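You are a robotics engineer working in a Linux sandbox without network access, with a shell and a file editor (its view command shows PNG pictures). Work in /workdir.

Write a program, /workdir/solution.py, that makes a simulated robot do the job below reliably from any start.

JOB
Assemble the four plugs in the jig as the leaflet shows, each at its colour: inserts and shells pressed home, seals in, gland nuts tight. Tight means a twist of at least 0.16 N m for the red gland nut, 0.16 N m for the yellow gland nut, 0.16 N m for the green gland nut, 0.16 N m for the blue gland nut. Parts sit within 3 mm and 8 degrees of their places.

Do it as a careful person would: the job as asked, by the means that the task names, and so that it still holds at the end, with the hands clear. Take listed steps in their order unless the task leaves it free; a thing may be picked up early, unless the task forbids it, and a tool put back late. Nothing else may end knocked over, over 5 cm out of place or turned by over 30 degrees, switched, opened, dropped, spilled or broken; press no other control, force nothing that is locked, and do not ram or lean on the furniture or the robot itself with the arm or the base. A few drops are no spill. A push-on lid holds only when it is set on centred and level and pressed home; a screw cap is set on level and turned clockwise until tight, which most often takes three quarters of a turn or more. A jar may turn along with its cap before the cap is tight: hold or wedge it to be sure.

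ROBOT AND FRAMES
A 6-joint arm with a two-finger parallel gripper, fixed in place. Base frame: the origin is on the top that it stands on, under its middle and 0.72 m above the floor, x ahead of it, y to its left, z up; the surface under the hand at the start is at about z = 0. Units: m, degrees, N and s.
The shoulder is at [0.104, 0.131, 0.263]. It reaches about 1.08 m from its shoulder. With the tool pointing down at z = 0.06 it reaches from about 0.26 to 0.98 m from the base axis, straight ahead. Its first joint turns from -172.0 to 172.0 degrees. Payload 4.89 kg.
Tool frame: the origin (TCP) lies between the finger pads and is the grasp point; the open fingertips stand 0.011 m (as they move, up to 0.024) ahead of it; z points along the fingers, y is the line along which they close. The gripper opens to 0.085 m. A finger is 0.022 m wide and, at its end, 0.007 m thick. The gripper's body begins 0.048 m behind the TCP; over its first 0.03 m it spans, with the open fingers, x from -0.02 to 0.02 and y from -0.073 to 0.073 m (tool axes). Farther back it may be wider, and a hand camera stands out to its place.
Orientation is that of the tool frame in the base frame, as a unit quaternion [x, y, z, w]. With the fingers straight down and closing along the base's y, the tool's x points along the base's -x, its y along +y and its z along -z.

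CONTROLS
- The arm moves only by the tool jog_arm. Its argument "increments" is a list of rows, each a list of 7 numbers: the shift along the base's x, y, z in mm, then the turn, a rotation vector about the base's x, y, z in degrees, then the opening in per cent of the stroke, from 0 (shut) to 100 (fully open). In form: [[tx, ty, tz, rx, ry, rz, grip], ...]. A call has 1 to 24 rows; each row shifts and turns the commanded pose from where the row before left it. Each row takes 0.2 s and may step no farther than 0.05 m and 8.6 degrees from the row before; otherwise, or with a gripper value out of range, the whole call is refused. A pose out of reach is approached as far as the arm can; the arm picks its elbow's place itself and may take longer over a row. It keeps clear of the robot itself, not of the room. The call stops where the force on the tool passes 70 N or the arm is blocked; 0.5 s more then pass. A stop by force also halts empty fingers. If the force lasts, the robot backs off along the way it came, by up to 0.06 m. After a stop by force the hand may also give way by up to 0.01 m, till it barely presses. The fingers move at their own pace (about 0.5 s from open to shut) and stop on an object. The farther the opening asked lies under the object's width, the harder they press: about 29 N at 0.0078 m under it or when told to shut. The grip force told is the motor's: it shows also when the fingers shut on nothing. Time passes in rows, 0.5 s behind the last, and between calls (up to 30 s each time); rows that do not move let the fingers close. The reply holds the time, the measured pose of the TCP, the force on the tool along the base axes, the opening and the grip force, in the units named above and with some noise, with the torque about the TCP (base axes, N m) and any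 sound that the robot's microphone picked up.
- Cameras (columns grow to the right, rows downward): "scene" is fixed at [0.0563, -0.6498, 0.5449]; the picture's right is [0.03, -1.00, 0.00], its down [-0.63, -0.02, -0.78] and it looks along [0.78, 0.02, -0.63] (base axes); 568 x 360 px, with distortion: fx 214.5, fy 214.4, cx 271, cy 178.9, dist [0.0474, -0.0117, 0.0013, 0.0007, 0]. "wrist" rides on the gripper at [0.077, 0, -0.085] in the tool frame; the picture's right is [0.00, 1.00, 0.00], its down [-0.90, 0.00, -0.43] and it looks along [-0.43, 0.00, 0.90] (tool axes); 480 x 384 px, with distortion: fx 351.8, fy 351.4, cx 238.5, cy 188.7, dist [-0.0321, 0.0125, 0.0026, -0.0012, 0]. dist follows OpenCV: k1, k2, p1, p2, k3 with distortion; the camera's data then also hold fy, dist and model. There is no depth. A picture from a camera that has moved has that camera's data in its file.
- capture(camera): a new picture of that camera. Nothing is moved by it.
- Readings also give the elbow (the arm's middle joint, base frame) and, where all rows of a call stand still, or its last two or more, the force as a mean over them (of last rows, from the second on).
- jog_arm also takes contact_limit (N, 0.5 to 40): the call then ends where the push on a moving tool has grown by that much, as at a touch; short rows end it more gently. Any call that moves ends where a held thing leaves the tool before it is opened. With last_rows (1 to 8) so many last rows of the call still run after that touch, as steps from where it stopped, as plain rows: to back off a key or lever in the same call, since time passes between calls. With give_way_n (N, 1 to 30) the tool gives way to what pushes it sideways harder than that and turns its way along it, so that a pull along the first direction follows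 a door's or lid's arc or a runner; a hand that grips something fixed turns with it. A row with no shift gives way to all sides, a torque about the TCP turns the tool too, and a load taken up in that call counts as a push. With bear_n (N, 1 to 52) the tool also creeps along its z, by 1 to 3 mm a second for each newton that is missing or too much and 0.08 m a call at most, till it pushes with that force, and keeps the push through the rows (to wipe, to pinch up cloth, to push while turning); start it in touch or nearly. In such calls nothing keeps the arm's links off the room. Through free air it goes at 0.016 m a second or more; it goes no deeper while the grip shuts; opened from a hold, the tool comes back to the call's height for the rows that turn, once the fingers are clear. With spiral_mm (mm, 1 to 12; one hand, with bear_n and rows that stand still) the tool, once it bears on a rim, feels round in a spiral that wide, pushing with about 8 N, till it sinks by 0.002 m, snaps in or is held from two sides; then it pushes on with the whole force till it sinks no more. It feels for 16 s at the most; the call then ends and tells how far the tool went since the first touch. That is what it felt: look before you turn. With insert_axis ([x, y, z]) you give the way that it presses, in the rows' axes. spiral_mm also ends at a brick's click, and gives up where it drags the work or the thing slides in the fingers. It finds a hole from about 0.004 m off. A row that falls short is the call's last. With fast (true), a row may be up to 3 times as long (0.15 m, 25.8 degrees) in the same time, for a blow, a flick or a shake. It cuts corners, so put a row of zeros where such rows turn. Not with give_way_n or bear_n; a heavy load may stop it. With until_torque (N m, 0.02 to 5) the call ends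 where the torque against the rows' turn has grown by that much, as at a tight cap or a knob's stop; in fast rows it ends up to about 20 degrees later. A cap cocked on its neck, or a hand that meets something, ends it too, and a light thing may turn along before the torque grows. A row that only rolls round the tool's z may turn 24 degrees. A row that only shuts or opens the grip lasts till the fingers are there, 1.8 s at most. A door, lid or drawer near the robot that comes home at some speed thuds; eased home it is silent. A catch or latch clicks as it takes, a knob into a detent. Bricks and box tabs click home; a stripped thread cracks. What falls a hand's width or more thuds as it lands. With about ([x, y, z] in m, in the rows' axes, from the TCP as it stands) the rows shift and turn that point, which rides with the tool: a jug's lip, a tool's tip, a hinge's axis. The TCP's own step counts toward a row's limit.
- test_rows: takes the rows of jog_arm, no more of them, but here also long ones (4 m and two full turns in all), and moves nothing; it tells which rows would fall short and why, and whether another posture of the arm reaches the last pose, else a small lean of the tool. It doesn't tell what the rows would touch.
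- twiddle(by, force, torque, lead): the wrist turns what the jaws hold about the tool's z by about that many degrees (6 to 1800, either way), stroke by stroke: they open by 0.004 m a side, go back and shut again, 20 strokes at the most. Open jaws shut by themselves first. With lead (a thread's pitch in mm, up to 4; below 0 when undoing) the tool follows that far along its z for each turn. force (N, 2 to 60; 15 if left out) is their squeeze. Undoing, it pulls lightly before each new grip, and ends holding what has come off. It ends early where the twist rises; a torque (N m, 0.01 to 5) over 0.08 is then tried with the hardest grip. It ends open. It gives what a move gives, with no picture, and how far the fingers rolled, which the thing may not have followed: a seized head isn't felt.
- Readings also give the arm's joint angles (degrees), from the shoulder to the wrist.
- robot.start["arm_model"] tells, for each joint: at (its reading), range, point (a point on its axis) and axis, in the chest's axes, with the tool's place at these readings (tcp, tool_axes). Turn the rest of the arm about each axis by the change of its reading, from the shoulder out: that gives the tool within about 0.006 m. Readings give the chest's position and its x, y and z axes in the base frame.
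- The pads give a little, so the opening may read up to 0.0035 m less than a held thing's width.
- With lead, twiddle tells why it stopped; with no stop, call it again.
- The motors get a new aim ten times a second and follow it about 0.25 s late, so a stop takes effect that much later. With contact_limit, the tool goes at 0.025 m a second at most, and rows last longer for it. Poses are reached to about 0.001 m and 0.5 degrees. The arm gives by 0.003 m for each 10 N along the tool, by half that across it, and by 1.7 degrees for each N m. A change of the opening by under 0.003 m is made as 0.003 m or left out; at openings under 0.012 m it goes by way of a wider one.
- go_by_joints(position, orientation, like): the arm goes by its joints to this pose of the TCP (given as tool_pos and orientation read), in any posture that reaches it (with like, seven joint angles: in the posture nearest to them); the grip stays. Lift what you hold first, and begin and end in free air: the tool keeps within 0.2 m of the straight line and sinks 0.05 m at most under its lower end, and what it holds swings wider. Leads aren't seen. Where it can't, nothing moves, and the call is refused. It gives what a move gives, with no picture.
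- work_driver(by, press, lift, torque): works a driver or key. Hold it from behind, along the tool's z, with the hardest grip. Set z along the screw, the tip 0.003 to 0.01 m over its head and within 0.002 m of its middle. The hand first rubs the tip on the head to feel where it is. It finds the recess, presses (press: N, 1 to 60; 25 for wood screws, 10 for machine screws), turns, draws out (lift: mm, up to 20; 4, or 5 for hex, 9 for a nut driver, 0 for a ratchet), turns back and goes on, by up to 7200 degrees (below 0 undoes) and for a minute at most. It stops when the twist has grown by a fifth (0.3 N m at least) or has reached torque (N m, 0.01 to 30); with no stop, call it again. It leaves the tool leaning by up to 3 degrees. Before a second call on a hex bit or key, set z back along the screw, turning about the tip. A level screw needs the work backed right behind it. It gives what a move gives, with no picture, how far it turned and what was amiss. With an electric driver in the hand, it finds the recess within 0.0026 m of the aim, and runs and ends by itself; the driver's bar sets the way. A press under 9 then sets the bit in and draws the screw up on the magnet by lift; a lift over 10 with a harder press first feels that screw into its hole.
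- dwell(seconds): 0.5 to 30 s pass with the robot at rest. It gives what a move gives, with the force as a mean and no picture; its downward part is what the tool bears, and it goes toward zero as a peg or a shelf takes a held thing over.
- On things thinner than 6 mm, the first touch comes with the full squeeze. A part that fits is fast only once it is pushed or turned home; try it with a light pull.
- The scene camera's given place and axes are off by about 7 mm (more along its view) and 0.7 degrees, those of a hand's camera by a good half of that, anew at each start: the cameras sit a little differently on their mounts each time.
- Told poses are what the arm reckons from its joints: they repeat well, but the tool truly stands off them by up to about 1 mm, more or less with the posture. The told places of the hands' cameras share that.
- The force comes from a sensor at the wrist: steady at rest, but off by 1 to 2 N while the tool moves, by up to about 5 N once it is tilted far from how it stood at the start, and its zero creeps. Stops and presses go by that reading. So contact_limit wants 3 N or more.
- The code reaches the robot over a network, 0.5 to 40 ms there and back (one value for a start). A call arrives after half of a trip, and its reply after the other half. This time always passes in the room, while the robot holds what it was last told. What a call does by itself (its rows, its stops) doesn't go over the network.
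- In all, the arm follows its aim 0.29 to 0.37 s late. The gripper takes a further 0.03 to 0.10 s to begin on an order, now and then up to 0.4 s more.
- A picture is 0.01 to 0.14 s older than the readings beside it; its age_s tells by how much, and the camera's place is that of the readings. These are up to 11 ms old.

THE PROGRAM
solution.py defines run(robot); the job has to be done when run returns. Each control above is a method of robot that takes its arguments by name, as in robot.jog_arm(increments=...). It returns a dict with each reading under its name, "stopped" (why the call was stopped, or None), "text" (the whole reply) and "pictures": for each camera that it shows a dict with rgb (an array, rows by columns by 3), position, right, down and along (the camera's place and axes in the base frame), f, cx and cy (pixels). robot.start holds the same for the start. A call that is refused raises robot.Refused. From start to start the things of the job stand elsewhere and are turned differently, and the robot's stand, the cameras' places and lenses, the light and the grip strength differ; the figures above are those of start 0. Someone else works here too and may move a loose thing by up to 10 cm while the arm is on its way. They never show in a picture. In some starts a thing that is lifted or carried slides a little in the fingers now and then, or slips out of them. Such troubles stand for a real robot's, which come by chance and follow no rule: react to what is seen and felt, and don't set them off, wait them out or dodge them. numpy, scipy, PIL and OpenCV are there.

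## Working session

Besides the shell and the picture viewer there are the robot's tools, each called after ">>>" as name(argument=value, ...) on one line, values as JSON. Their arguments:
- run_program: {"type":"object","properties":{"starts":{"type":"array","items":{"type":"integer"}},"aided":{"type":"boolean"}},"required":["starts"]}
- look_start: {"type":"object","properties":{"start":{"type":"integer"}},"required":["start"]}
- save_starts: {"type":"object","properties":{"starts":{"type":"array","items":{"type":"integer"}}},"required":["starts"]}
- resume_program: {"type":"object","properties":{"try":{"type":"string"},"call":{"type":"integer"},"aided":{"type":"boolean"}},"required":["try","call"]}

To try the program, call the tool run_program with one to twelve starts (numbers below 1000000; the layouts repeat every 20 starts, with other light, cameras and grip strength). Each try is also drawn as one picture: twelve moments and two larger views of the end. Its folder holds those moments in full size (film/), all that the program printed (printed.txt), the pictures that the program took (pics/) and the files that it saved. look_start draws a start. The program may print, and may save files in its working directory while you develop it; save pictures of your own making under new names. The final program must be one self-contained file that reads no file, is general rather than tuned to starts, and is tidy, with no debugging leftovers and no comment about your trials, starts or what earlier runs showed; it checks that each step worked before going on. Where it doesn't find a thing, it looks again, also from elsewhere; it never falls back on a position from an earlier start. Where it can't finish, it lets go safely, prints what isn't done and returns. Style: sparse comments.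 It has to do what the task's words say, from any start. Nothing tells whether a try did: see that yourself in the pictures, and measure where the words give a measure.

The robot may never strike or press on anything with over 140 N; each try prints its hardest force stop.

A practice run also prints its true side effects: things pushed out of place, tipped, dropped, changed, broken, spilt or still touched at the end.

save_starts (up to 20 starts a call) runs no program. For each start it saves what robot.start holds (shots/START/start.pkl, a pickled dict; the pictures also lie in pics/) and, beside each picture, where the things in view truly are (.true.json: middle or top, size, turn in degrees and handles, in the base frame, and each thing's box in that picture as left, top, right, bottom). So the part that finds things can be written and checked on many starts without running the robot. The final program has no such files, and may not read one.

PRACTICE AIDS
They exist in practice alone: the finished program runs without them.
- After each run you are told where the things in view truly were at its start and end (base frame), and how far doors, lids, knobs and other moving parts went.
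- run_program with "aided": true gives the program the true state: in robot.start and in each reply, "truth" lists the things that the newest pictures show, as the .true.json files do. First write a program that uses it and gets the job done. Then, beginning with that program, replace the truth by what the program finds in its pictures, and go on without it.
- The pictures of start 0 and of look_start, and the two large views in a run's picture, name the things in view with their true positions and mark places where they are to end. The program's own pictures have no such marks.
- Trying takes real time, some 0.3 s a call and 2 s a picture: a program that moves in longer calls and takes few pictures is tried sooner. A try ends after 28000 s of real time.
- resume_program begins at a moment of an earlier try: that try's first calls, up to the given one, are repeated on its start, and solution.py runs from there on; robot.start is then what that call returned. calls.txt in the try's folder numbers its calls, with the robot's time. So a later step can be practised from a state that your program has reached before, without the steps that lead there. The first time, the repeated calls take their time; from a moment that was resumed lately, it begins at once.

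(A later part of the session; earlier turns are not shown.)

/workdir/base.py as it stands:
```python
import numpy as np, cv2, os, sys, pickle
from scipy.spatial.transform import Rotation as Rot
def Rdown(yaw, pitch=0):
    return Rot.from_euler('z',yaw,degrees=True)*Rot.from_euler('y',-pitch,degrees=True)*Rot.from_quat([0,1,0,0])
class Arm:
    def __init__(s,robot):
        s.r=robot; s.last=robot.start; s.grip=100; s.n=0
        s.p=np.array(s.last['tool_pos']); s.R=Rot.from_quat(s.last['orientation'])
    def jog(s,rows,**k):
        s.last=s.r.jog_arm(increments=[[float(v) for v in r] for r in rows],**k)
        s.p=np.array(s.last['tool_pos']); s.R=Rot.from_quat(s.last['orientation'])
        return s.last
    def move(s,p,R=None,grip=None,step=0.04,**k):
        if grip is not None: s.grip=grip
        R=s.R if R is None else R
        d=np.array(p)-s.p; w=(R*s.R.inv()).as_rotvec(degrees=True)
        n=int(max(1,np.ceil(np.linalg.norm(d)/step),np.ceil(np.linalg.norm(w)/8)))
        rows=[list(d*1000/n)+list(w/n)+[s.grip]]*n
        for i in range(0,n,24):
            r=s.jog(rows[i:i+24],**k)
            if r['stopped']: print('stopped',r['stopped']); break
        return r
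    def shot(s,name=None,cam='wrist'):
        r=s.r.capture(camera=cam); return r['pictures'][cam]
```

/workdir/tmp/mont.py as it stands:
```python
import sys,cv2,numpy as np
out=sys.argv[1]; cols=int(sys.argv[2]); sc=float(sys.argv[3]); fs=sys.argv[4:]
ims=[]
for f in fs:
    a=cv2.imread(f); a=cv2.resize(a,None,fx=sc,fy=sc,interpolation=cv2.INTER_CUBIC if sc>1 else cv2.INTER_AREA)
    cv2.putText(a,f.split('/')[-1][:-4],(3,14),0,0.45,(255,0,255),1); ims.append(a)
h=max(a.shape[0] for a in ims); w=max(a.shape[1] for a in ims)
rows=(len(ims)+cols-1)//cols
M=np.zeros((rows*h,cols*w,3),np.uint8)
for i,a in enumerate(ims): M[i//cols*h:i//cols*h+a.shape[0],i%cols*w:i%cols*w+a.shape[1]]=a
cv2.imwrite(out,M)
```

View /workdir/tmp/a.png

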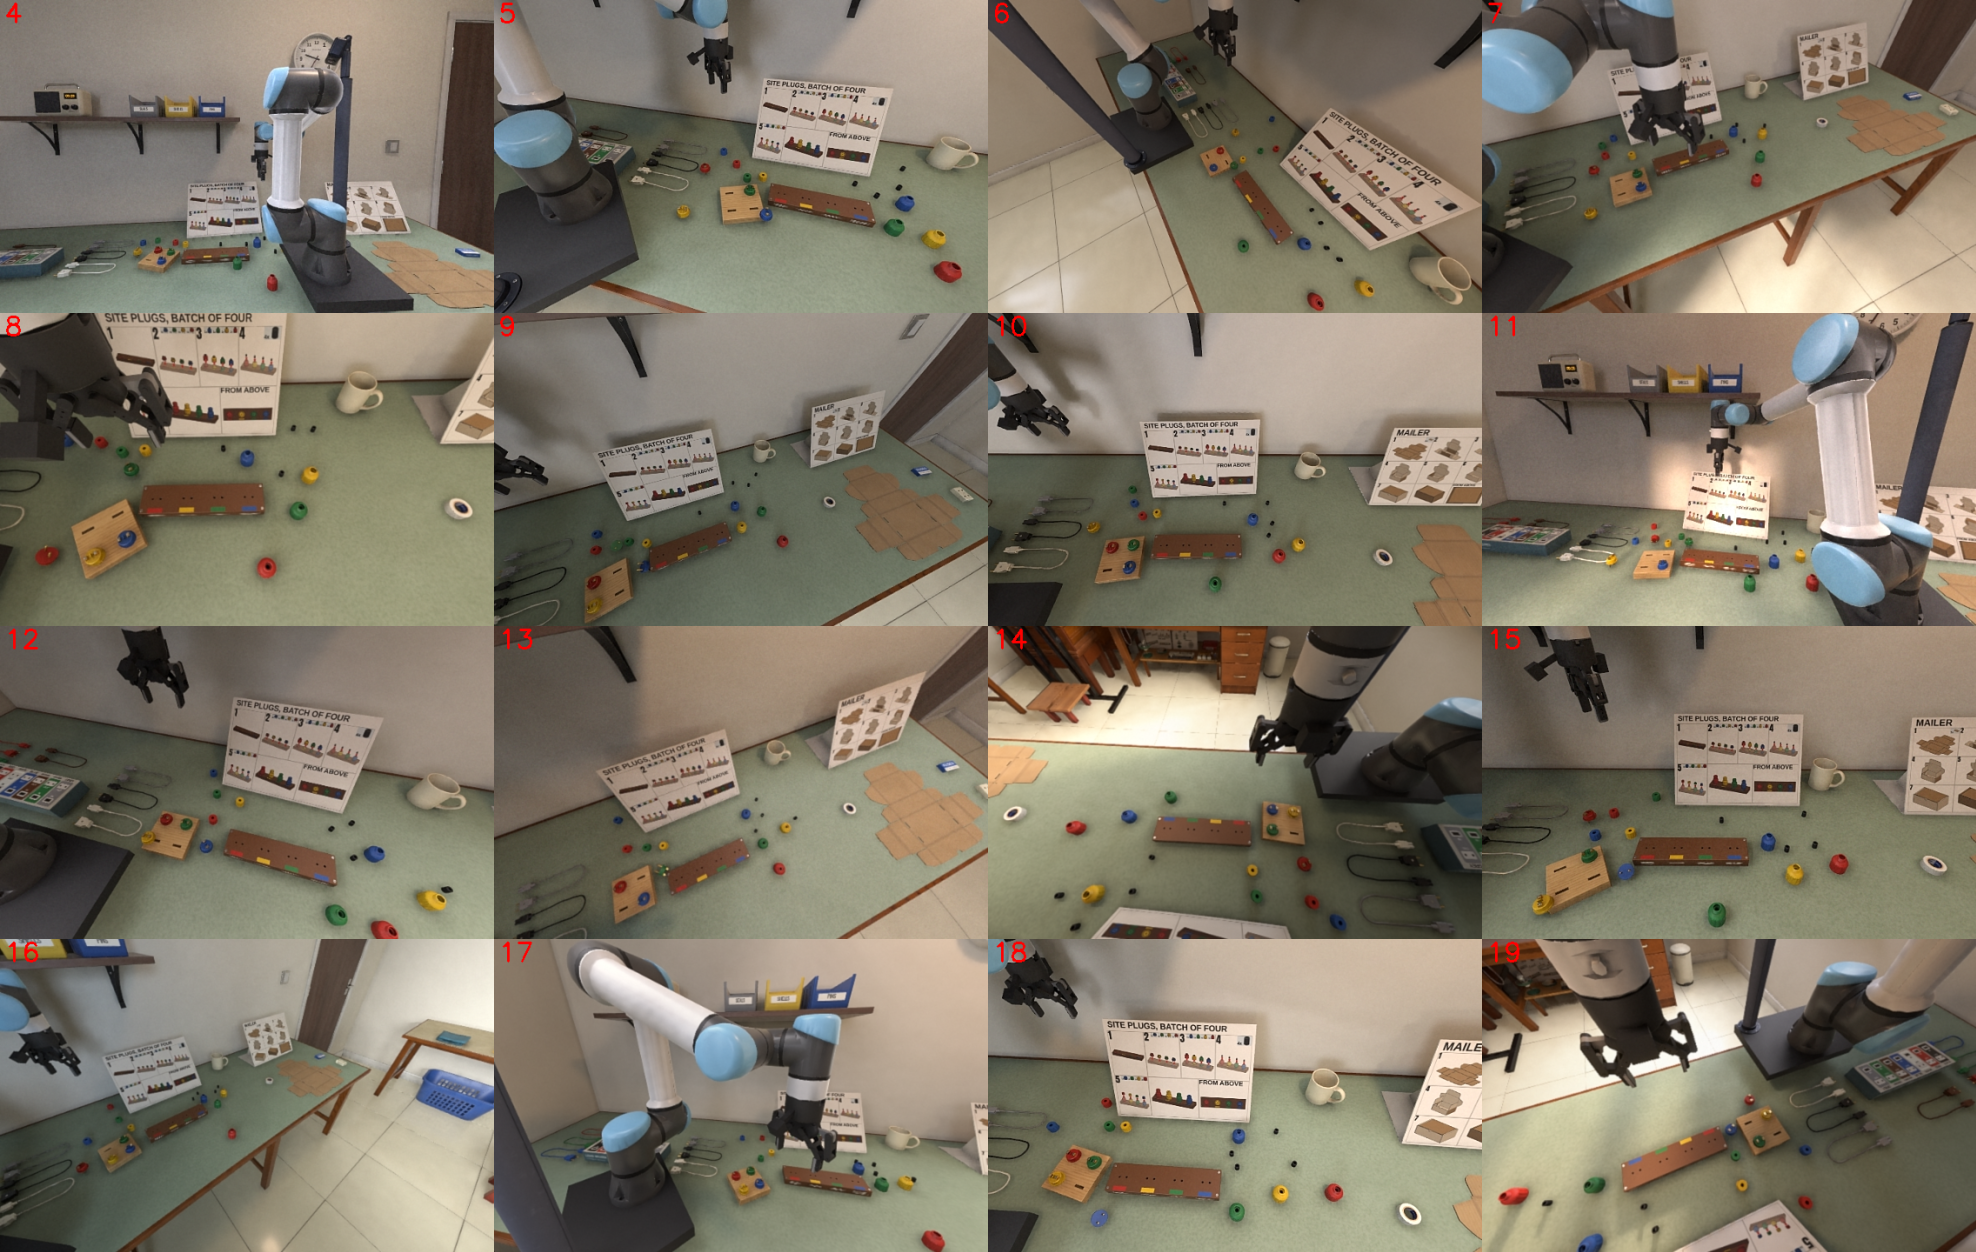

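```bash
cd /workdir
cat >> base.py <<'E'
class Cam:
    def __init__(s,d):
        s.p=np.array(d['position'],float); M=np.array([d['right'],d['down'],d['along']],float).T
        u,_,v=np.linalg.svd(M); s.R=u@v
        s.K=np.array([[d['f'],0,d['cx']],[0,d.get('fy',d['f']),d['cy']],[0,0,1]]); s.D=np.array(d.get('dist',[0]*5),float)
    def proj(s,P):
        q=(np.asarray(P,float)-s.p)@s.R; x,y=q[...,0]/q[...,2],q[...,1]/q[...,2]; k1,k2,p1,p2,k3=s.D; r=x*x+y*y; g=1+r*(k1+r*(k2+r*k3))
        return np.stack([(x*g+2*p1*x*y+p2*(r+2*x*x))*s.K[0,0]+s.K[0,2],(y*g+p1*(r+2*y*y)+2*p2*x*y)*s.K[1,1]+s.K[1,2]],-1)
    def ray(s,uv):
        uv=np.asarray(uv,float); n=cv2.undistortPoints(uv.reshape(-1,1,2),s.K,s.D).reshape(-1,2)
        return (np.c_[n,np.ones(len(n))]@s.R.T).reshape(uv.shape[:-1]+(3,))
    def ground(s,uv,z=0):
        d=s.ray(uv); return s.p+d*((z-s.p[2])/d[...,2:3])
E
python3 -c "
from base import *
import json
c=Cam(json.load(open('runs/003_start2/pics/018_wrist.json')))
print(c.ground(np.array([[78,90],[127,89],[173,7],[191,163]])/1.3,0.024))
c=Cam(json.load(open('runs/003_start2/pics/028_wrist.json')))
print(c.ground(np.array([[726-624,598-499]])/1.3,0.024))
"
cat base.py > solution.py; cat >> solution.py <<'E'
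def run(robot):
    a=Arm(robot); log=[]
    def look(t,yaw,pitch,dist,tag,off=0.12):
        R=Rdown(yaw,pitch); d=np.array([-0.43-off,0,0.9]); d/=np.linalg.norm(d)
        d=np.array([np.sin(np.radians(-25.4+off)),0,np.cos(np.radians(-25.4+off))])
        p=np.array(t)-R.apply(np.array([0.077,0,-0.085])+d*dist)
        if a.p[2]<0.15: a.move([a.p[0],a.p[1],max(0.15,p[2])])
        a.move([p[0],p[1],max(0.15,p[2])],R); a.move(p,R); a.move(p,R)
        r=robot.capture(camera='wrist'); r['tag']=tag; log.append(r)
        print(tag,np.round(p,3),r['tool_pos'])
    J=[0.215,-0.52,0.024]
    for yaw,pitch,dist in [(0,0,0.3),(0,0,0.2),(45,0,0.25),(90,0,0.25),(-45,0,0.25),(-90,0,0.25),(-135,0,0.25),(-180,0,0.25),(-90,-30,0.22),(0,-25,0.25),(0,20,0.25),(0,-25,0.17)]:
        look(J,yaw,pitch,dist,'jig',5)
    for name,t in [('ins',[0.243,-0.334,0.018]),('ins2',[0.276,-0.258,0.03]),('nut',[0.348,-0.352,0.011]),('shell',[0.106,-0.653,0.022]),('seal',[0.324,-0.6,0.009])]:
        for yaw,pitch,dist in [(0,-25,0.17),(0,0,0.16),(-20,25,0.17)]:
            look(t,yaw,pitch,dist,name,0 if pitch<=0 else -5)
    a.move([0.25,-0.5,0.25],Rdown(0))
    for g in (100,70,50,40,30,15,0):
        a.move(a.p,grip=g); a.move(a.p,grip=g); r=robot.capture(camera='wrist'); r['tag']='grip'; log.append(r); print(g,r['opening'])
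    pickle.dump(log,open('log.pkl','wb'))
E
```

```text
[[ 0.21183356 -0.4172073   0.024     ]
 [ 0.21166957 -0.39851744  0.024     ]
 [ 0.18394921 -0.37768928  0.024     ]
 [ 0.24048551 -0.37739132  0.024     ]]
[[ 0.24158738 -0.66142281  0.024     ]]
```

>>> run_program(starts=[2])

```text
start 2: the program crashed; ended at 4 s after 4 calls; force stops 0; side effects: none; picture: runs/004_start2/film.png
truly, at the start (base frame, m): cord seal middle [0.372, -0.556, 0.009], turned 122.0 degrees; cord seal middle [0.457, -0.844, 0.009], turned -110.0 degrees; red pin insert middle [0.281, -0.192, 0.027], turned -94.0 degrees; red plug shell middle [0.1, -0.726, 0.022], turned 53.0 degrees; red gland nut middle [0.383, -0.236, 0.011], turned -99.0 degrees; yellow pin insert middle [0.215, -0.187, 0.027], turned -94.0 degrees; yellow plug shell middle [0.281, -0.895, 0.022], turned -96.0 degrees; yellow gland nut middle [0.348, -0.352, 0.011], turned 37.0 degrees; green pin insert middle [0.276, -0.258, 0.027], turned -94.0 degrees; green plug shell middle [0.106, -0.653, 0.022], turned 88.0 degrees; green gland nut middle [0.46, -0.296, 0.011], turned -179.0 degrees; blue pin insert middle [0.243, -0.334, 0.018], turned 175.0 degrees; blue plug shell middle [0.273, -0.718, 0.022], turned -50.0 degrees; blue gland nut middle [0.435, -0.208, 0.011], turned -174.0 degrees; slotted block middle [0.246, -0.222, 0.012], turned -94.0 degrees; black lead middle [0.279, -0.024, 0.003]
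truly, at the end (base frame, m): cord seal middle [0.372, -0.556, 0.009], turned 122.0 degrees; cord seal middle [0.324, -0.6, 0.009], turned 11.0 degrees; cord seal middle [0.457, -0.844, 0.009], turned -110.0 degrees; red pin insert middle [0.281, -0.192, 0.027], turned -94.0 degrees; red plug shell middle [0.1, -0.726, 0.022], turned 53.0 degrees; red gland nut middle [0.383, -0.236, 0.011], turned -99.0 degrees; yellow plug shell middle [0.281, -0.895, 0.022], turned -96.0 degrees; yellow gland nut middle [0.348, -0.352, 0.011], turned 37.0 degrees; green pin insert middle [0.276, -0.258, 0.027], turned -94.0 degrees; green plug shell middle [0.106, -0.653, 0.022], turned 88.0 degrees; green gland nut middle [0.46, -0.296, 0.011], turned -179.0 degrees; blue pin insert middle [0.243, -0.334, 0.018], turned 175.0 degrees; blue plug shell middle [0.273, -0.718, 0.022], turned -50.0 degrees; blue gland nut middle [0.435, -0.208, 0.011], turned -174.0 degrees; plug leaflet middle [0.511, -0.55, 0.133], turned -87.0 degrees; slotted block middle [0.246, -0.222, 0.012], turned -94.0 degrees
Traceback (most recent call last):
  File "solution.py", line 50, in run
    look(J,yaw,pitch,dist,'jig',5)
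    ~~~~^^^^^^^^^^^^^^^^^^^^^^^^^^
  File "solution.py", line 47, in look
    print(tag,np.round(p,3),r['tool_pos'])
                            ~^^^^^^^^^^^^
KeyError: 'tool_pos'
```

```bash
cd /workdir; sed -i "s/r=robot.capture(camera='wrist'); r\['tag'\]/r={**a.last,**robot.capture(camera='wrist')}; r['tag']/" solution.py; grep -c "a.last,\*\*" solution.py
```

```text
2
```

>>> run_program(starts=[2], aided=true)

```text
start 2: the program ran to its end; ended at 142 s after 147 calls; force stops 0; side effects: none; picture: runs/005_start2/film.png
truly, at the start (base frame, m): cord seal middle [0.372, -0.556, 0.009], turned 122.0 degrees; cord seal middle [0.457, -0.844, 0.009], turned -110.0 degrees; red pin insert middle [0.281, -0.192, 0.027], turned -94.0 degrees; red plug shell middle [0.1, -0.726, 0.022], turned 53.0 degrees; red gland nut middle [0.383, -0.236, 0.011], turned -99.0 degrees; yellow pin insert middle [0.215, -0.187, 0.027], turned -94.0 degrees; yellow plug shell middle [0.281, -0.895, 0.022], turned -96.0 degrees; yellow gland nut middle [0.348, -0.352, 0.011], turned 37.0 degrees; green pin insert middle [0.276, -0.258, 0.027], turned -94.0 degrees; green plug shell middle [0.106, -0.653, 0.022], turned 88.0 degrees; green gland nut middle [0.46, -0.296, 0.011], turned -179.0 degrees; blue pin insert middle [0.243, -0.334, 0.018], turned 175.0 degrees; blue plug shell middle [0.273, -0.718, 0.022], turned -50.0 degrees; blue gland nut middle [0.435, -0.208, 0.011], turned -174.0 degrees; slotted block middle [0.246, -0.222, 0.012], turned -94.0 degrees; black lead middle [0.279, -0.024, 0.003]
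truly, at the end (base frame, m): cord seal middle [0.372, -0.556, 0.009], turned 122.0 degrees; cord seal middle [0.324, -0.6, 0.009], turned 11.0 degrees; cord seal middle [0.457, -0.844, 0.009], turned -110.0 degrees; red plug shell middle [0.1, -0.726, 0.022], turned 53.0 degrees; red gland nut middle [0.383, -0.236, 0.011], turned -99.0 degrees; yellow plug shell middle [0.281, -0.895, 0.022], turned -96.0 degrees; yellow gland nut middle [0.348, -0.352, 0.011], turned 37.0 degrees; green pin insert middle [0.276, -0.258, 0.027], turned -94.0 degrees; green plug shell middle [0.106, -0.653, 0.022], turned 88.0 degrees; green gland nut middle [0.46, -0.296, 0.011], turned -179.0 degrees; blue pin insert middle [0.243, -0.334, 0.018], turned 175.0 degrees; blue plug shell middle [0.273, -0.718, 0.022], turned -50.0 degrees; blue gland nut middle [0.435, -0.208, 0.011], turned -174.0 degrees; plug leaflet middle [0.511, -0.55, 0.133], turned -87.0 degrees; slotted block middle [0.246, -0.222, 0.012], turned -94.0 degrees
jig [ 0.187 -0.52   0.22 ] [0.1871, -0.5198, 0.221]
jig [ 0.222 -0.52   0.126] [0.2222, -0.5198, 0.1265]
jig [ 0.208 -0.527  0.173] [0.208, -0.527, 0.173]
jig [ 0.215 -0.53   0.173] [0.2175, -0.53, 0.1738]
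jig [ 0.208 -0.513  0.173] [0.2071, -0.5129, 0.174]
jig [ 0.215 -0.51   0.173] [0.2151, -0.5095, 0.174]
jig [ 0.222 -0.513  0.173] [0.2225, -0.5125, 0.1732]
jig [ 0.225 -0.52   0.173] [0.2256, -0.5196, 0.1728]
jig [ 0.215 -0.581  0.129] [0.2143, -0.581, 0.1287]
jig [ 0.269 -0.52   0.164] [0.268, -0.5207, 0.1638]
jig [ 0.154 -0.52   0.161] [0.1542, -0.5199, 0.1607]
jig [ 0.262 -0.52   0.084] [0.2627, -0.5195, 0.083]
ins [ 0.276 -0.334  0.078] [0.2764, -0.3342, 0.0779]
ins [ 0.251 -0.334  0.078] [0.2514, -0.3335, 0.0767]
ins [ 0.211 -0.322  0.07 ] [0.2104, -0.3222, 0.0705]
ins2 [ 0.309 -0.258  0.09 ] [0.3091, -0.2574, 0.0901]
ins2 [ 0.284 -0.258  0.09 ] [0.2849, -0.2584, 0.0895]
ins2 [ 0.244 -0.246  0.082] [0.2519, -0.2486, 0.1499]
nut [ 0.381 -0.352  0.071] [0.3805, -0.3516, 0.0713]
nut [ 0.356 -0.352  0.071] [0.3567, -0.3517, 0.0703]
nut [ 0.316 -0.34   0.063] [0.3165, -0.3398, 0.0632]
shell [ 0.139 -0.653  0.082] [0.1385, -0.653, 0.0822]
shell [ 0.114 -0.653  0.082] [0.1143, -0.6532, 0.0818]
shell [ 0.074 -0.641  0.074] [0.074, -0.6415, 0.0737]
seal [ 0.357 -0.6    0.069] [0.3557, -0.5999, 0.0695]
seal [ 0.332 -0.6    0.069] [0.3318, -0.6, 0.0683]
seal [ 0.292 -0.588  0.061] [0.2914, -0.5889, 0.06]
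100 0.0851
70 0.0599
50 0.042
40 0.0339
30 0.0252
15 0.0132
0 0.0
```

```bash
cd /workdir; cat > tmp/v1.py <<'E'
import sys; sys.path.insert(0,'/workdir')
from base import *
L=pickle.load(open('runs/005_start2/log.pkl','rb'))
ims=[]
for i,r in enumerate(L):
    if r['tag'] not in('jig','grip'):
        a=r['pictures']['wrist']['rgb'][:,:,::-1]
        c=Cam(r['pictures']['wrist'])
        t=dict(ins=[0.243,-0.334,0.018],ins2=[0.276,-0.258,0.03],nut=[0.348,-0.352,0.011],shell=[0.106,-0.653,0.022],seal=[0.324,-0.6,0.009])[r['tag']]
        u,v=c.proj(t).astype(int)
        b=cv2.getRectSubPix(np.ascontiguousarray(a),(124,124),(float(u),float(v)))
        b=cv2.resize((255*(b/255.)**0.7).astype(np.uint8),None,fx=3,fy=3,interpolation=cv2.INTER_CUBIC); cv2.putText(b,str(i),(3,14),0,.5,(255,0,255)); ims.append(b)
cv2.imwrite('tmp/a.png',np.hstack([np.vstack(ims[k:k+3]) for k in range(0,15,3)]))
a=[L[i]['pictures']['wrist']['rgb'][:,:,::-1] for i in (0,1,3,11,27,30,32,33)]
cv2.imwrite('tmp/b.png',np.vstack([np.hstack(a[:4]),np.hstack(a[4:])]))
E
python3 tmp/v1.py
```

```text
(no output)
```

View /workdir/tmp/a.png

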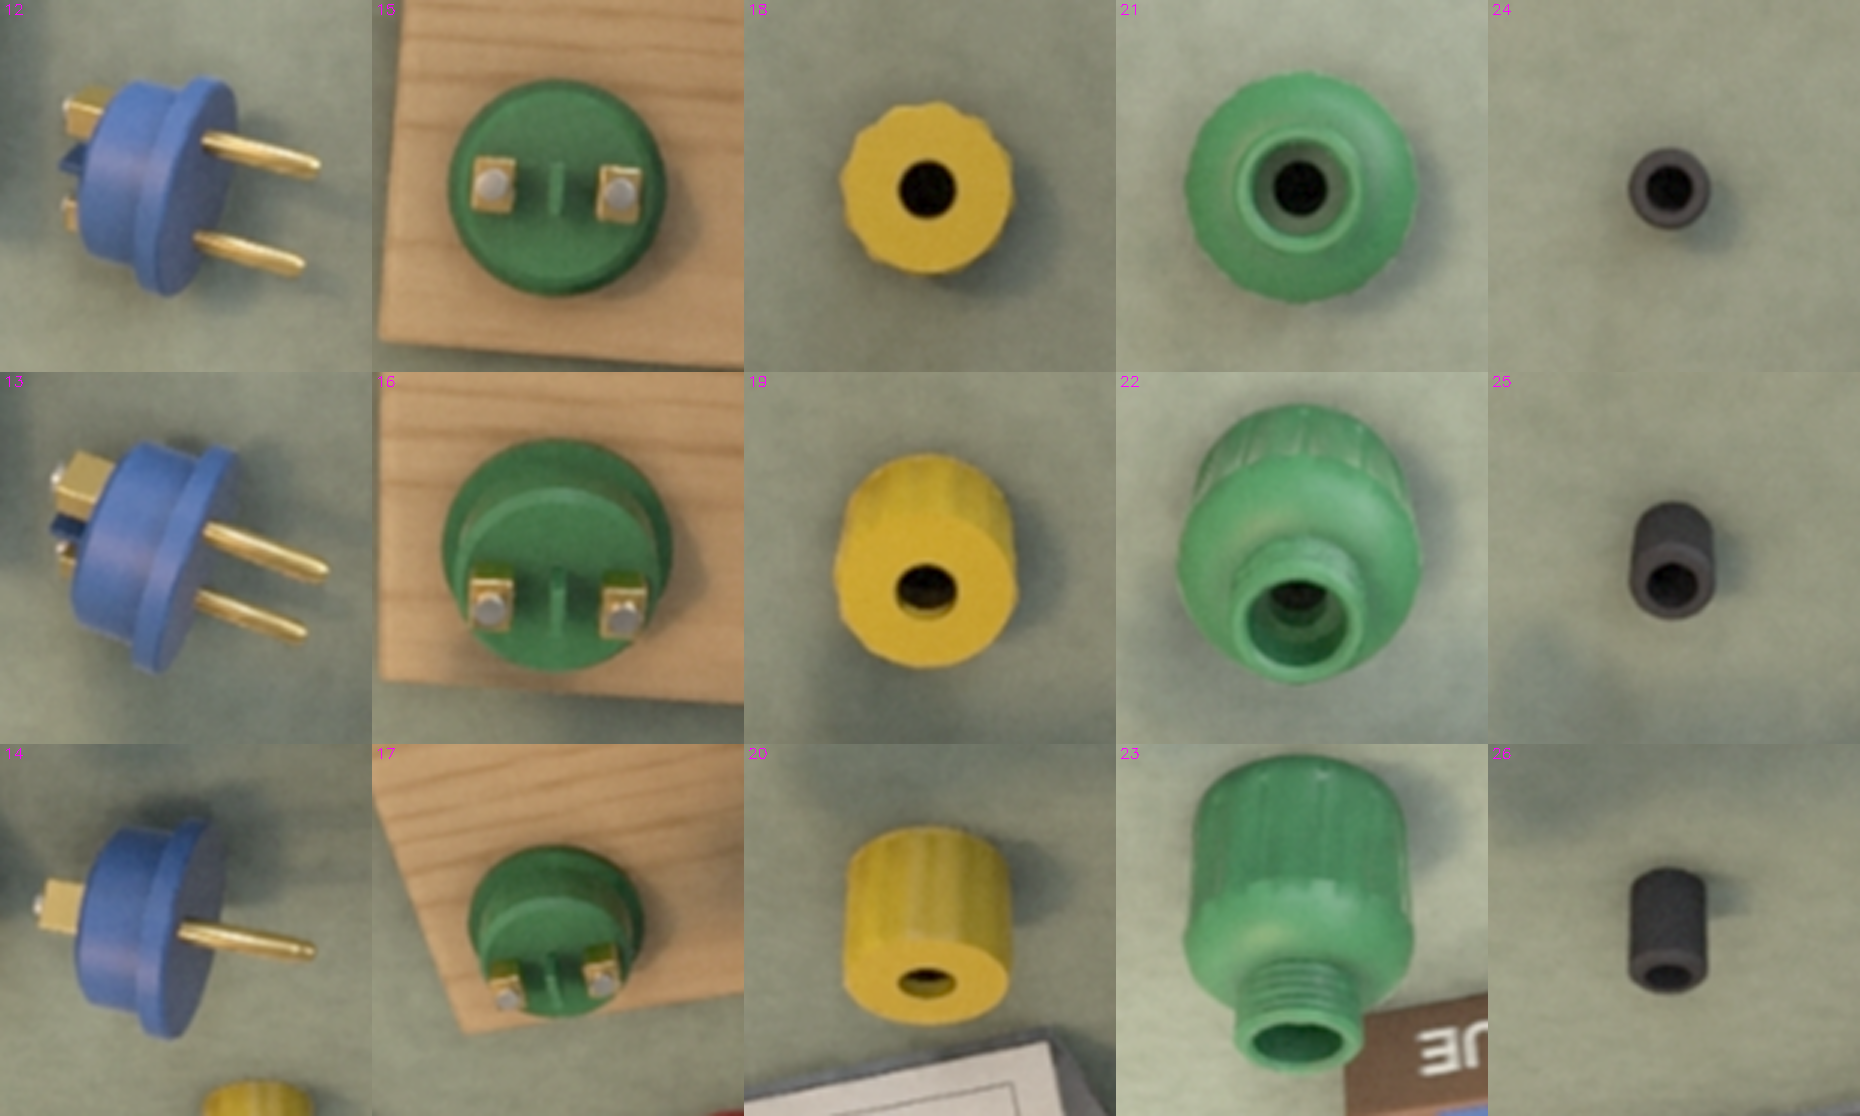

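View /workdir/tmp/b.png

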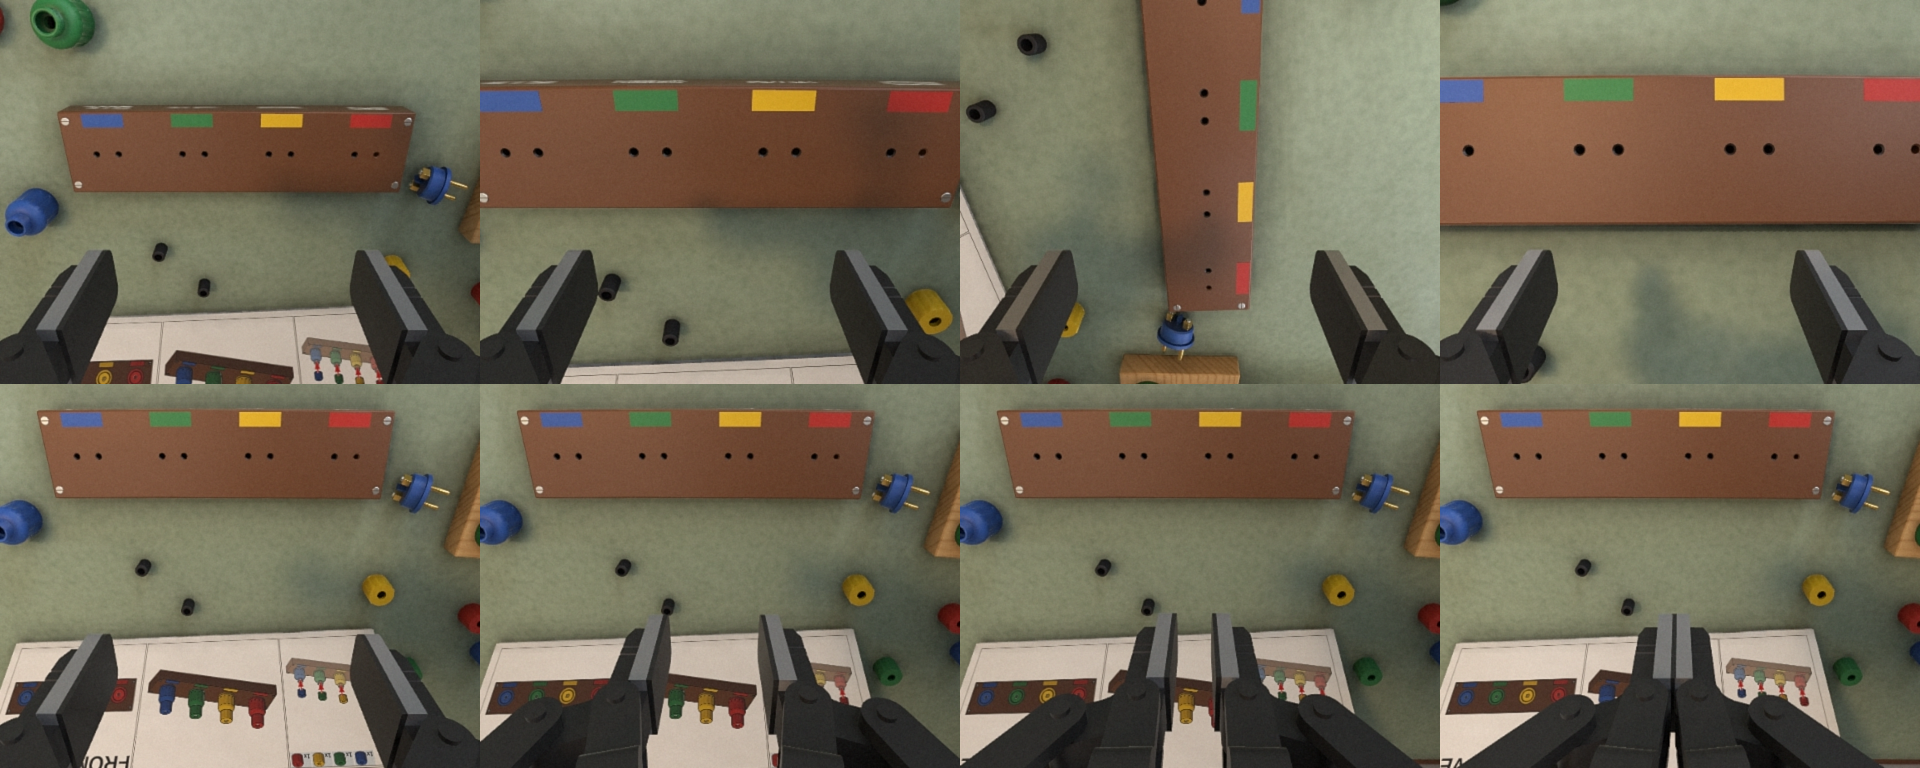

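```bash
cd /workdir; cat > tmp/ba.py <<'E'
import sys; sys.path.insert(0,'/workdir')
from base import *
from scipy.optimize import least_squares
L=[r for r in pickle.load(open('runs/005_start2/log.pkl','rb')) if r['tag']=='jig']
np.set_printoptions(precision=2,suppress=True,linewidth=160)
for r in L[:4]:
    c=Cam(r['pictures']['wrist']); R=Rot.from_quat(r['orientation'])
    print(r['orientation'],R.inv().apply(c.p-r['tool_pos'])*1000,(R.inv()*Rot.from_matrix(c.R)).as_euler('xyz',degrees=True))
J=np.array([0.2125,-0.5195,0.024]); ex=np.array([0.005,-1,0]); ex/=np.linalg.norm(ex); ey=np.cross([0,0,1],ex)
s=0.00025
gx,gy=np.meshgrid(np.arange(-640,641)*s,np.arange(-180,181)*s)
G=J+gx[...,None]*ex+gy[...,None]*ey
ims=[];obs=[]
F=[(u+d,0,'h') for u in(-.111,-.037,.037,.111) for d in(-.0095,.0095)]+[(u,v,'s') for u in(-.142,.142) for v in(-.028,.028)]+[(u,-.028,'p') for u in(-.111,-.037,.037,.111)]
for k,r in enumerate(L):
    c=Cam(r['pictures']['wrist']); uv=c.proj(G).astype(np.float32)
    a=cv2.remap(r['pictures']['wrist']['rgb'].astype(np.float32),uv[...,0],uv[...,1],cv2.INTER_CUBIC); ims.append(a)
    for j,(u,v,t) in enumerate(F):
        q=c.proj(J+u*ex+v*ey)
        m=50 if t=='p' else 10
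        if not(m<q[0]<480-m and m/2<q[1]<(245 if abs(q[0]-240)>100 else 374)): continue
        x,y=u/s+640,v/s+180
        for it in range(6):
            w,h=(91,33) if t=='p' else (22,22)
            b=cv2.getRectSubPix(a,(2*w+1,2*h+1),(x,y)); X,Y=np.meshgrid(np.arange(-w,w+1),np.arange(-h,h+1))
            if t=='p':
                bg=np.median(np.r_[b[20:,:8].reshape(-1,3),b[20:,-8:].reshape(-1,3)],0); fg=np.median(b[h-8:h+8,w-30:w+30].reshape(-1,3),0)
                W=np.clip((((b-bg)@(fg-bg))/((fg-bg)@(fg-bg))-.3)/.4,0,1)*(Y>-28)
            else:
                g=b[...,0] if t=='h' else b[...,2]; rr=np.hypot(X,Y); bg=np.median(g[(rr>16)&(rr<22)])
                W=np.clip((.85-g/bg)/.25,0,1) if t=='h' else np.clip((g/bg-1.3)/.4,0,1)
                W=W*(rr<18)
            if W.sum()<20: break
            x+=(W*X).sum()/W.sum(); y+=(W*Y).sum()/W.sum()
        else: obs.append((k,j,c.proj(J+(x-640)*s*ex+(y-180)*s*ey),2*np.sqrt(W.sum()/np.pi)*s))
cv2.imwrite('tmp/a.png',np.vstack([ims[1],ims[11]])[:,:,::-1])
cams=[Cam(r['pictures']['wrist']) for r in L]
import copy
def cam(k,x):
    c=copy.copy(cams[k]); c.p=c.p+c.R@x[:3]/1000; c.R=c.R@Rot.from_rotvec(x[3:6],degrees=True).as_matrix(); c.K=c.K.copy(); c.K[0,0]*=1+x[6]/100; c.K[1,1]*=1+x[6]/100; return c
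P0=np.array([J+u*ex+v*ey for u,v,t in F])
def res(x,views,ff):
    P=P0+x[7:].reshape(-1,3)/1000; C=[cam(k,x) for k in range(len(L))]
    return np.r_[np.concatenate([C[k].proj(P[j])-q for k,j,q,_ in obs if k in views]),x[6]*ff,x[:3]/30]
for views,ff in [(range(8),1000),(range(12),1000),(range(12),0.01)]:
    o=least_squares(res,np.zeros(7+3*len(F)),args=(views,ff),loss='soft_l1',f_scale=.3)
    print(o.x[:7],'rms',np.sqrt(np.mean(o.fun**2)))
    P=P0+o.x[7:].reshape(-1,3)/1000
    e=P[7]-P[0]; e[2]=0; e/=np.linalg.norm(e); c=P[:8].mean(0); print('centre',c*1000,np.degrees(np.arctan2(e[1],e[0])))
    if ff==1000 and len(views)==12:
      print((np.c_[(P-c)@e,(P-c)@np.cross([0,0,1],e),P[:,2]]*1000).T)
      f=o.fun[:-4].reshape(-1,2); ks=np.array([k for k,*_ in obs])
      for k in views: print(k,(ks==k).sum(),f[ks==k].mean(0),f[ks==k].std(0))
print([round(np.median([d for k,j,q,d in obs if j==i])*1000,1) for i in range(12)])
E
python3 tmp/ba.py
```

```text
[0.0, 1.0, 0.0, 0.0] [ 77.6   0.5 -84.5] [-25.46   0.1   90.01]
[0.0, 1.0, 0.002, 0.003] [ 77.29   0.84 -84.66] [-25.38   0.03  90.  ]
[-0.383, 0.924, 0.0, -0.002] [ 77.03   0.95 -84.71] [-25.47   0.05  89.95]
[-0.696, 0.718, 0.005, 0.0] [ 76.46   0.71 -84.33] [-25.56   0.06  90.06]
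[ 1.72 -2.97 -2.98 -0.21  0.04 -0.18  0.  ] rms 0.10781558715648974
centre [ 209.17 -518.85   21.89] -89.86490885159424
[ 2.05 -1.1  -6.02 -0.15 -0.04 -0.05  0.  ] rms 1.260983801515419
centre [ 209.22 -518.86   25.66] -89.98139149125487
[[-120.32 -101.46  -46.48  -27.47   27.48   46.44  101.4   120.41 -141.99 -141.89  141.86  142.01 -110.79  -36.92   36.87  110.87]
 [  -0.03    0.07    0.05    0.03   -0.01   -0.01   -0.07   -0.03  -29.08   28.9   -29.1    28.83  -29.36  -29.36  -29.43  -29.54]
 [  25.5    25.67   25.72   25.74   25.68   25.74   25.68   25.54   26.27   26.26   25.97   25.78   26.23   26.21   26.19   25.97]]
0 16 [-0.01  0.23] [0.1  0.05]
1 10 [-0.15 -0.06] [0.09 0.05]
2 12 [ 0.05 -0.02] [0.06 0.06]
3 11 [-0.05 -0.  ] [0.07 0.1 ]
4 12 [-0.08 -0.  ] [0.07 0.12]
5 11 [ 0.07 -0.04] [0.06 0.06]
6 11 [-0.05 -0.1 ] [0.11 0.05]
7 13 [ 0.11 -0.05] [0.14 0.07]
8 9 [-1.82  1.78] [4.84 4.64]
9 16 [ 0.   -0.15] [0.07 0.06]
10 16 [0.02 0.01] [0.1  0.07]
11 8 [0.31 0.08] [0.08 0.05]
[ 2.04 -1.21 -5.99 -0.16 -0.04 -0.05  0.42] rms 1.2606717081574967
centre [ 209.25 -518.87   25.66] -89.98014440599262
[np.float32(4.8), np.float32(5.6), np.float32(5.6), np.float32(5.7), np.float32(5.7), np.float32(5.7), np.float32(5.6), np.float32(5.6), np.float32(6.8), np.float32(6.9), np.float32(7.1), np.float32(7.0)][ WARN:0@0.731] global loadsave.cpp:1063 imwrite_ Unsupported depth image for selected encoder is fallbacked to CV_8U.
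```

View /workdir/tmp/a.png

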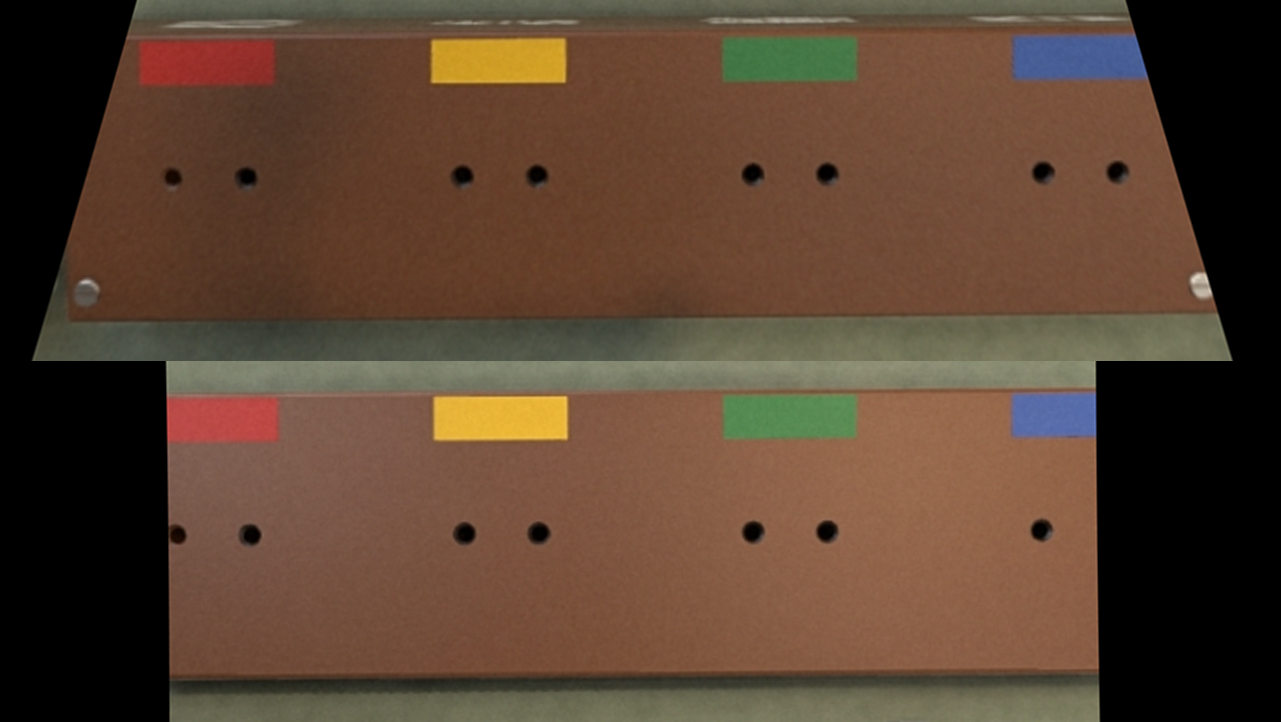

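```bash
cd /workdir; cat > tmp/t.py <<'E'
import sys; sys.path.insert(0,'/workdir')
from base import *
np.set_printoptions(precision=2,suppress=True,linewidth=160)
L=pickle.load(open('runs/005_start2/log.pkl','rb'))
M=Rot.from_euler('xyz',[-25.45,0,90],degrees=True)
for r in L[::2]:
    c=Cam(r['pictures']['wrist']); R=Rot.from_quat(r['orientation']); R2=Rot.from_matrix(c.R)*M.inv()
    print(r['tag'],r['joint angles'],R2.inv().apply(c.p-r['tool_pos'])*1000,(R.inv()*Rot.from_matrix(c.R)).as_euler('xyz',degrees=True))
for s in range(0,20,3):
    r=pickle.load(open(f'shots/{s}/start.pkl','rb'))
    c=Cam(r['pictures']['wrist']); R=Rot.from_quat(r['orientation']); R2=Rot.from_matrix(c.R)*M.inv()
    print(s,R2.inv().apply(c.p-r['tool_pos'])*1000,(R.inv()*Rot.from_matrix(c.R)).as_euler('xyz',degrees=True),c.K[:2].ravel(),c.D*100)
E
python3 tmp/t.py
```

```text
jig [-90.8, 12.3, 0.0, 111.0, 123.3, 90.0, -90.8] [ 77.58   0.64 -84.51] [-25.46   0.1   90.01]
jig [-88.4, 17.9, 0.0, 112.2, 130.2, 90.2, -133.5] [ 77.01   1.09 -84.74] [-25.47   0.05  89.95]
jig [-88.4, 16.2, 0.0, 114.4, 130.8, 90.3, -43.6] [ 77.75   0.06 -84.53] [-25.45   0.05  89.92]
jig [-86.8, 16.8, 0.0, 113.7, 130.4, 90.1, 48.2] [ 76.65  -1.09 -84.76] [-25.54  -0.11  90.02]
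jig [-88.4, 41.1, 0.0, 78.7, 89.8, 89.1, 1.3] [ 77.58  -0.76 -84.53] [-25.44  -0.08  89.95]
jig [-103.6, 16.7, 0.0, 117.4, 129.1, 70.7, -104.5] [ 77.57   0.82 -84.77] [-25.43   0.04  89.94]
ins [-63.2, 21.1, 0.0, 129.6, 138.6, 112.2, -61.1] [ 77.41   0.9  -84.09] [-25.4    0.    89.95]
ins [-106.5, 14.3, 0.0, 157.8, 173.9, 65.2, -86.2] [ 77.79   0.44 -84.67] [-25.41   0.08  90.12]
ins2 [-71.8, 6.3, 0.0, 148.1, 154.3, 90.2, -72.0] [ 77.58   0.71 -84.45] [-25.42   0.1   90.03]
nut [-53.8, 29.0, 0.0, 115.2, 129.1, 110.0, -51.4] [ 77.38   0.73 -84.07] [-25.43   0.07  90.  ]
nut [-85.1, 23.8, 0.0, 149.3, 184.4, 67.6, -62.5] [ 77.8    0.3  -84.87] [-25.4    0.03  90.05]
shell [-97.0, 37.9, 0.0, 96.7, 134.9, 90.2, -97.0] [ 77.67   0.76 -84.66] [-25.5    0.15  89.97]
seal [-67.2, 46.3, 0.0, 83.2, 119.1, 112.7, -65.1] [ 77.43   0.68 -84.37] [-25.42   0.08  90.02]
seal [-89.8, 37.1, 0.0, 112.1, 157.9, 66.7, -68.3] [ 77.76   0.15 -85.28] [-25.45  -0.    90.05]
grip [-83.8, 9.8, 0.0, 109.2, 119.6, 89.8, -83.8] [ 77.36   0.71 -84.71] [-25.52  -0.    90.01]
grip [-83.8, 9.8, 0.0, 109.2, 119.6, 89.8, -83.8] [ 77.36   0.7  -84.71] [-25.52  -0.01  90.01]
grip [-83.8, 9.8, 0.0, 109.2, 119.6, 89.8, -83.8] [ 77.46   0.7  -84.61] [-25.52  -0.01  90.01]
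0 [ 76.37  -0.93 -84.44] [-25.4    0.04  90.11] [351.8   0.  238.5   0.  351.4 188.7] [-3.21  1.25  0.26 -0.12  0.  ]
3 [ 76.6    0.61 -84.89] [-25.52  -0.04  90.03] [351.8   0.  238.5   0.  351.4 188.7] [-3.21  1.25  0.26 -0.12  0.  ]
6 [ 76.21   0.46 -84.48] [-25.51  -0.08  90.02] [351.8   0.  238.5   0.  351.4 188.7] [-3.21  1.25  0.26 -0.12  0.  ]
9 [ 75.98  -1.02 -84.52] [-25.46  -0.03  90.02] [351.8   0.  238.5   0.  351.4 188.7] [-3.21  1.25  0.26 -0.12  0.  ]
12 [ 77.64   0.52 -84.64] [-25.56  -0.02  90.03] [351.8   0.  238.5   0.  351.4 188.7] [-3.21  1.25  0.26 -0.12  0.  ]
15 [ 78.05   0.39 -84.44] [-25.37  -0.01  90.12] [351.8   0.  238.5   0.  351.4 188.7] [-3.21  1.25  0.26 -0.12  0.  ]
18 [ 77.2   -1.1  -84.58] [-25.47   0.    89.99] [351.8   0.  238.5   0.  351.4 188.7] [-3.21  1.25  0.26 -0.12  0.  ]
```

```bash
cd /workdir
cat base.py > solution.py; cat >> solution.py <<'E'
def run(robot):
    np.set_printoptions(precision=2,suppress=True,linewidth=160)
    a=Arm(robot)
    def show(tag):
        r=a.last; print(tag,'t',r['time'],a.p*1000,(a.R*Rdown(0).inv()).as_rotvec(degrees=True),'F',r['force'],'T',r['wrist_torque'],'op',r['opening'],r['grasp_force'],r['stopped'] or '',r.get('sound',''))
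    a.move([0.3,-0.47,0.2],Rdown(0)); show('a')
    a.move([0.3,-0.47,0.05],Rdown(0)); show('b')
    for i in range(3): a.jog([[0,0,0,0,0,0,100]]); show('zero')
    for i in range(5): a.jog([[0.3,0,0,0,0,0,100]]); show('x+.3')
    for i in range(5): a.jog([[-0.3,0.3,0,0,0,0,100]]); show('x-.3 y+.3')
    for i in range(3): a.jog([[0,0,0,0.2,0,0.2,100]]); show('r')
    for i in range(3): a.move([0.3,-0.47,0.05],Rdown(0)); show('c')
    for g in (100,75,50,35,15,0):
        a.move([0.3,-0.47,0.035],Rdown(0),grip=g); a.jog([[0,0,0,0,0,0,g]]*2); show('pre')
        a.jog([[0,0,-1.5,0,0,0,g]]*20,contact_limit=4); show('touch')
        a.jog([[0,0,0,0,0,0,g]]*2); show('rest')
    print(a.last['text'])
    a.move([0.3,-0.47,0.06]); a.move([0.21,-0.52,0.06]);a.jog([[0,0,0,0,0,0,g]]*2); show('pre')
    a.jog([[0,0,-1,0,0,0,g]]*20,contact_limit=4); show('touch'); print(a.last['text'])
    for i in range(4): a.jog([[0,0,-1,0,0,0,g]]+[[0,0,0,0,0,0,g]]*2); show('push')
    a.move([0.21,-0.52,0.15])
    print(robot.test_rows(increments=[[0,300,0,0,0,0,0],[-100,0,-100,0,0,0,0],[900,0,0,0,0,0,0]]))
    print(robot.test_rows(increments=[[0,100,0,0,0,0,0]]))
E
```

```text
(no output)
```

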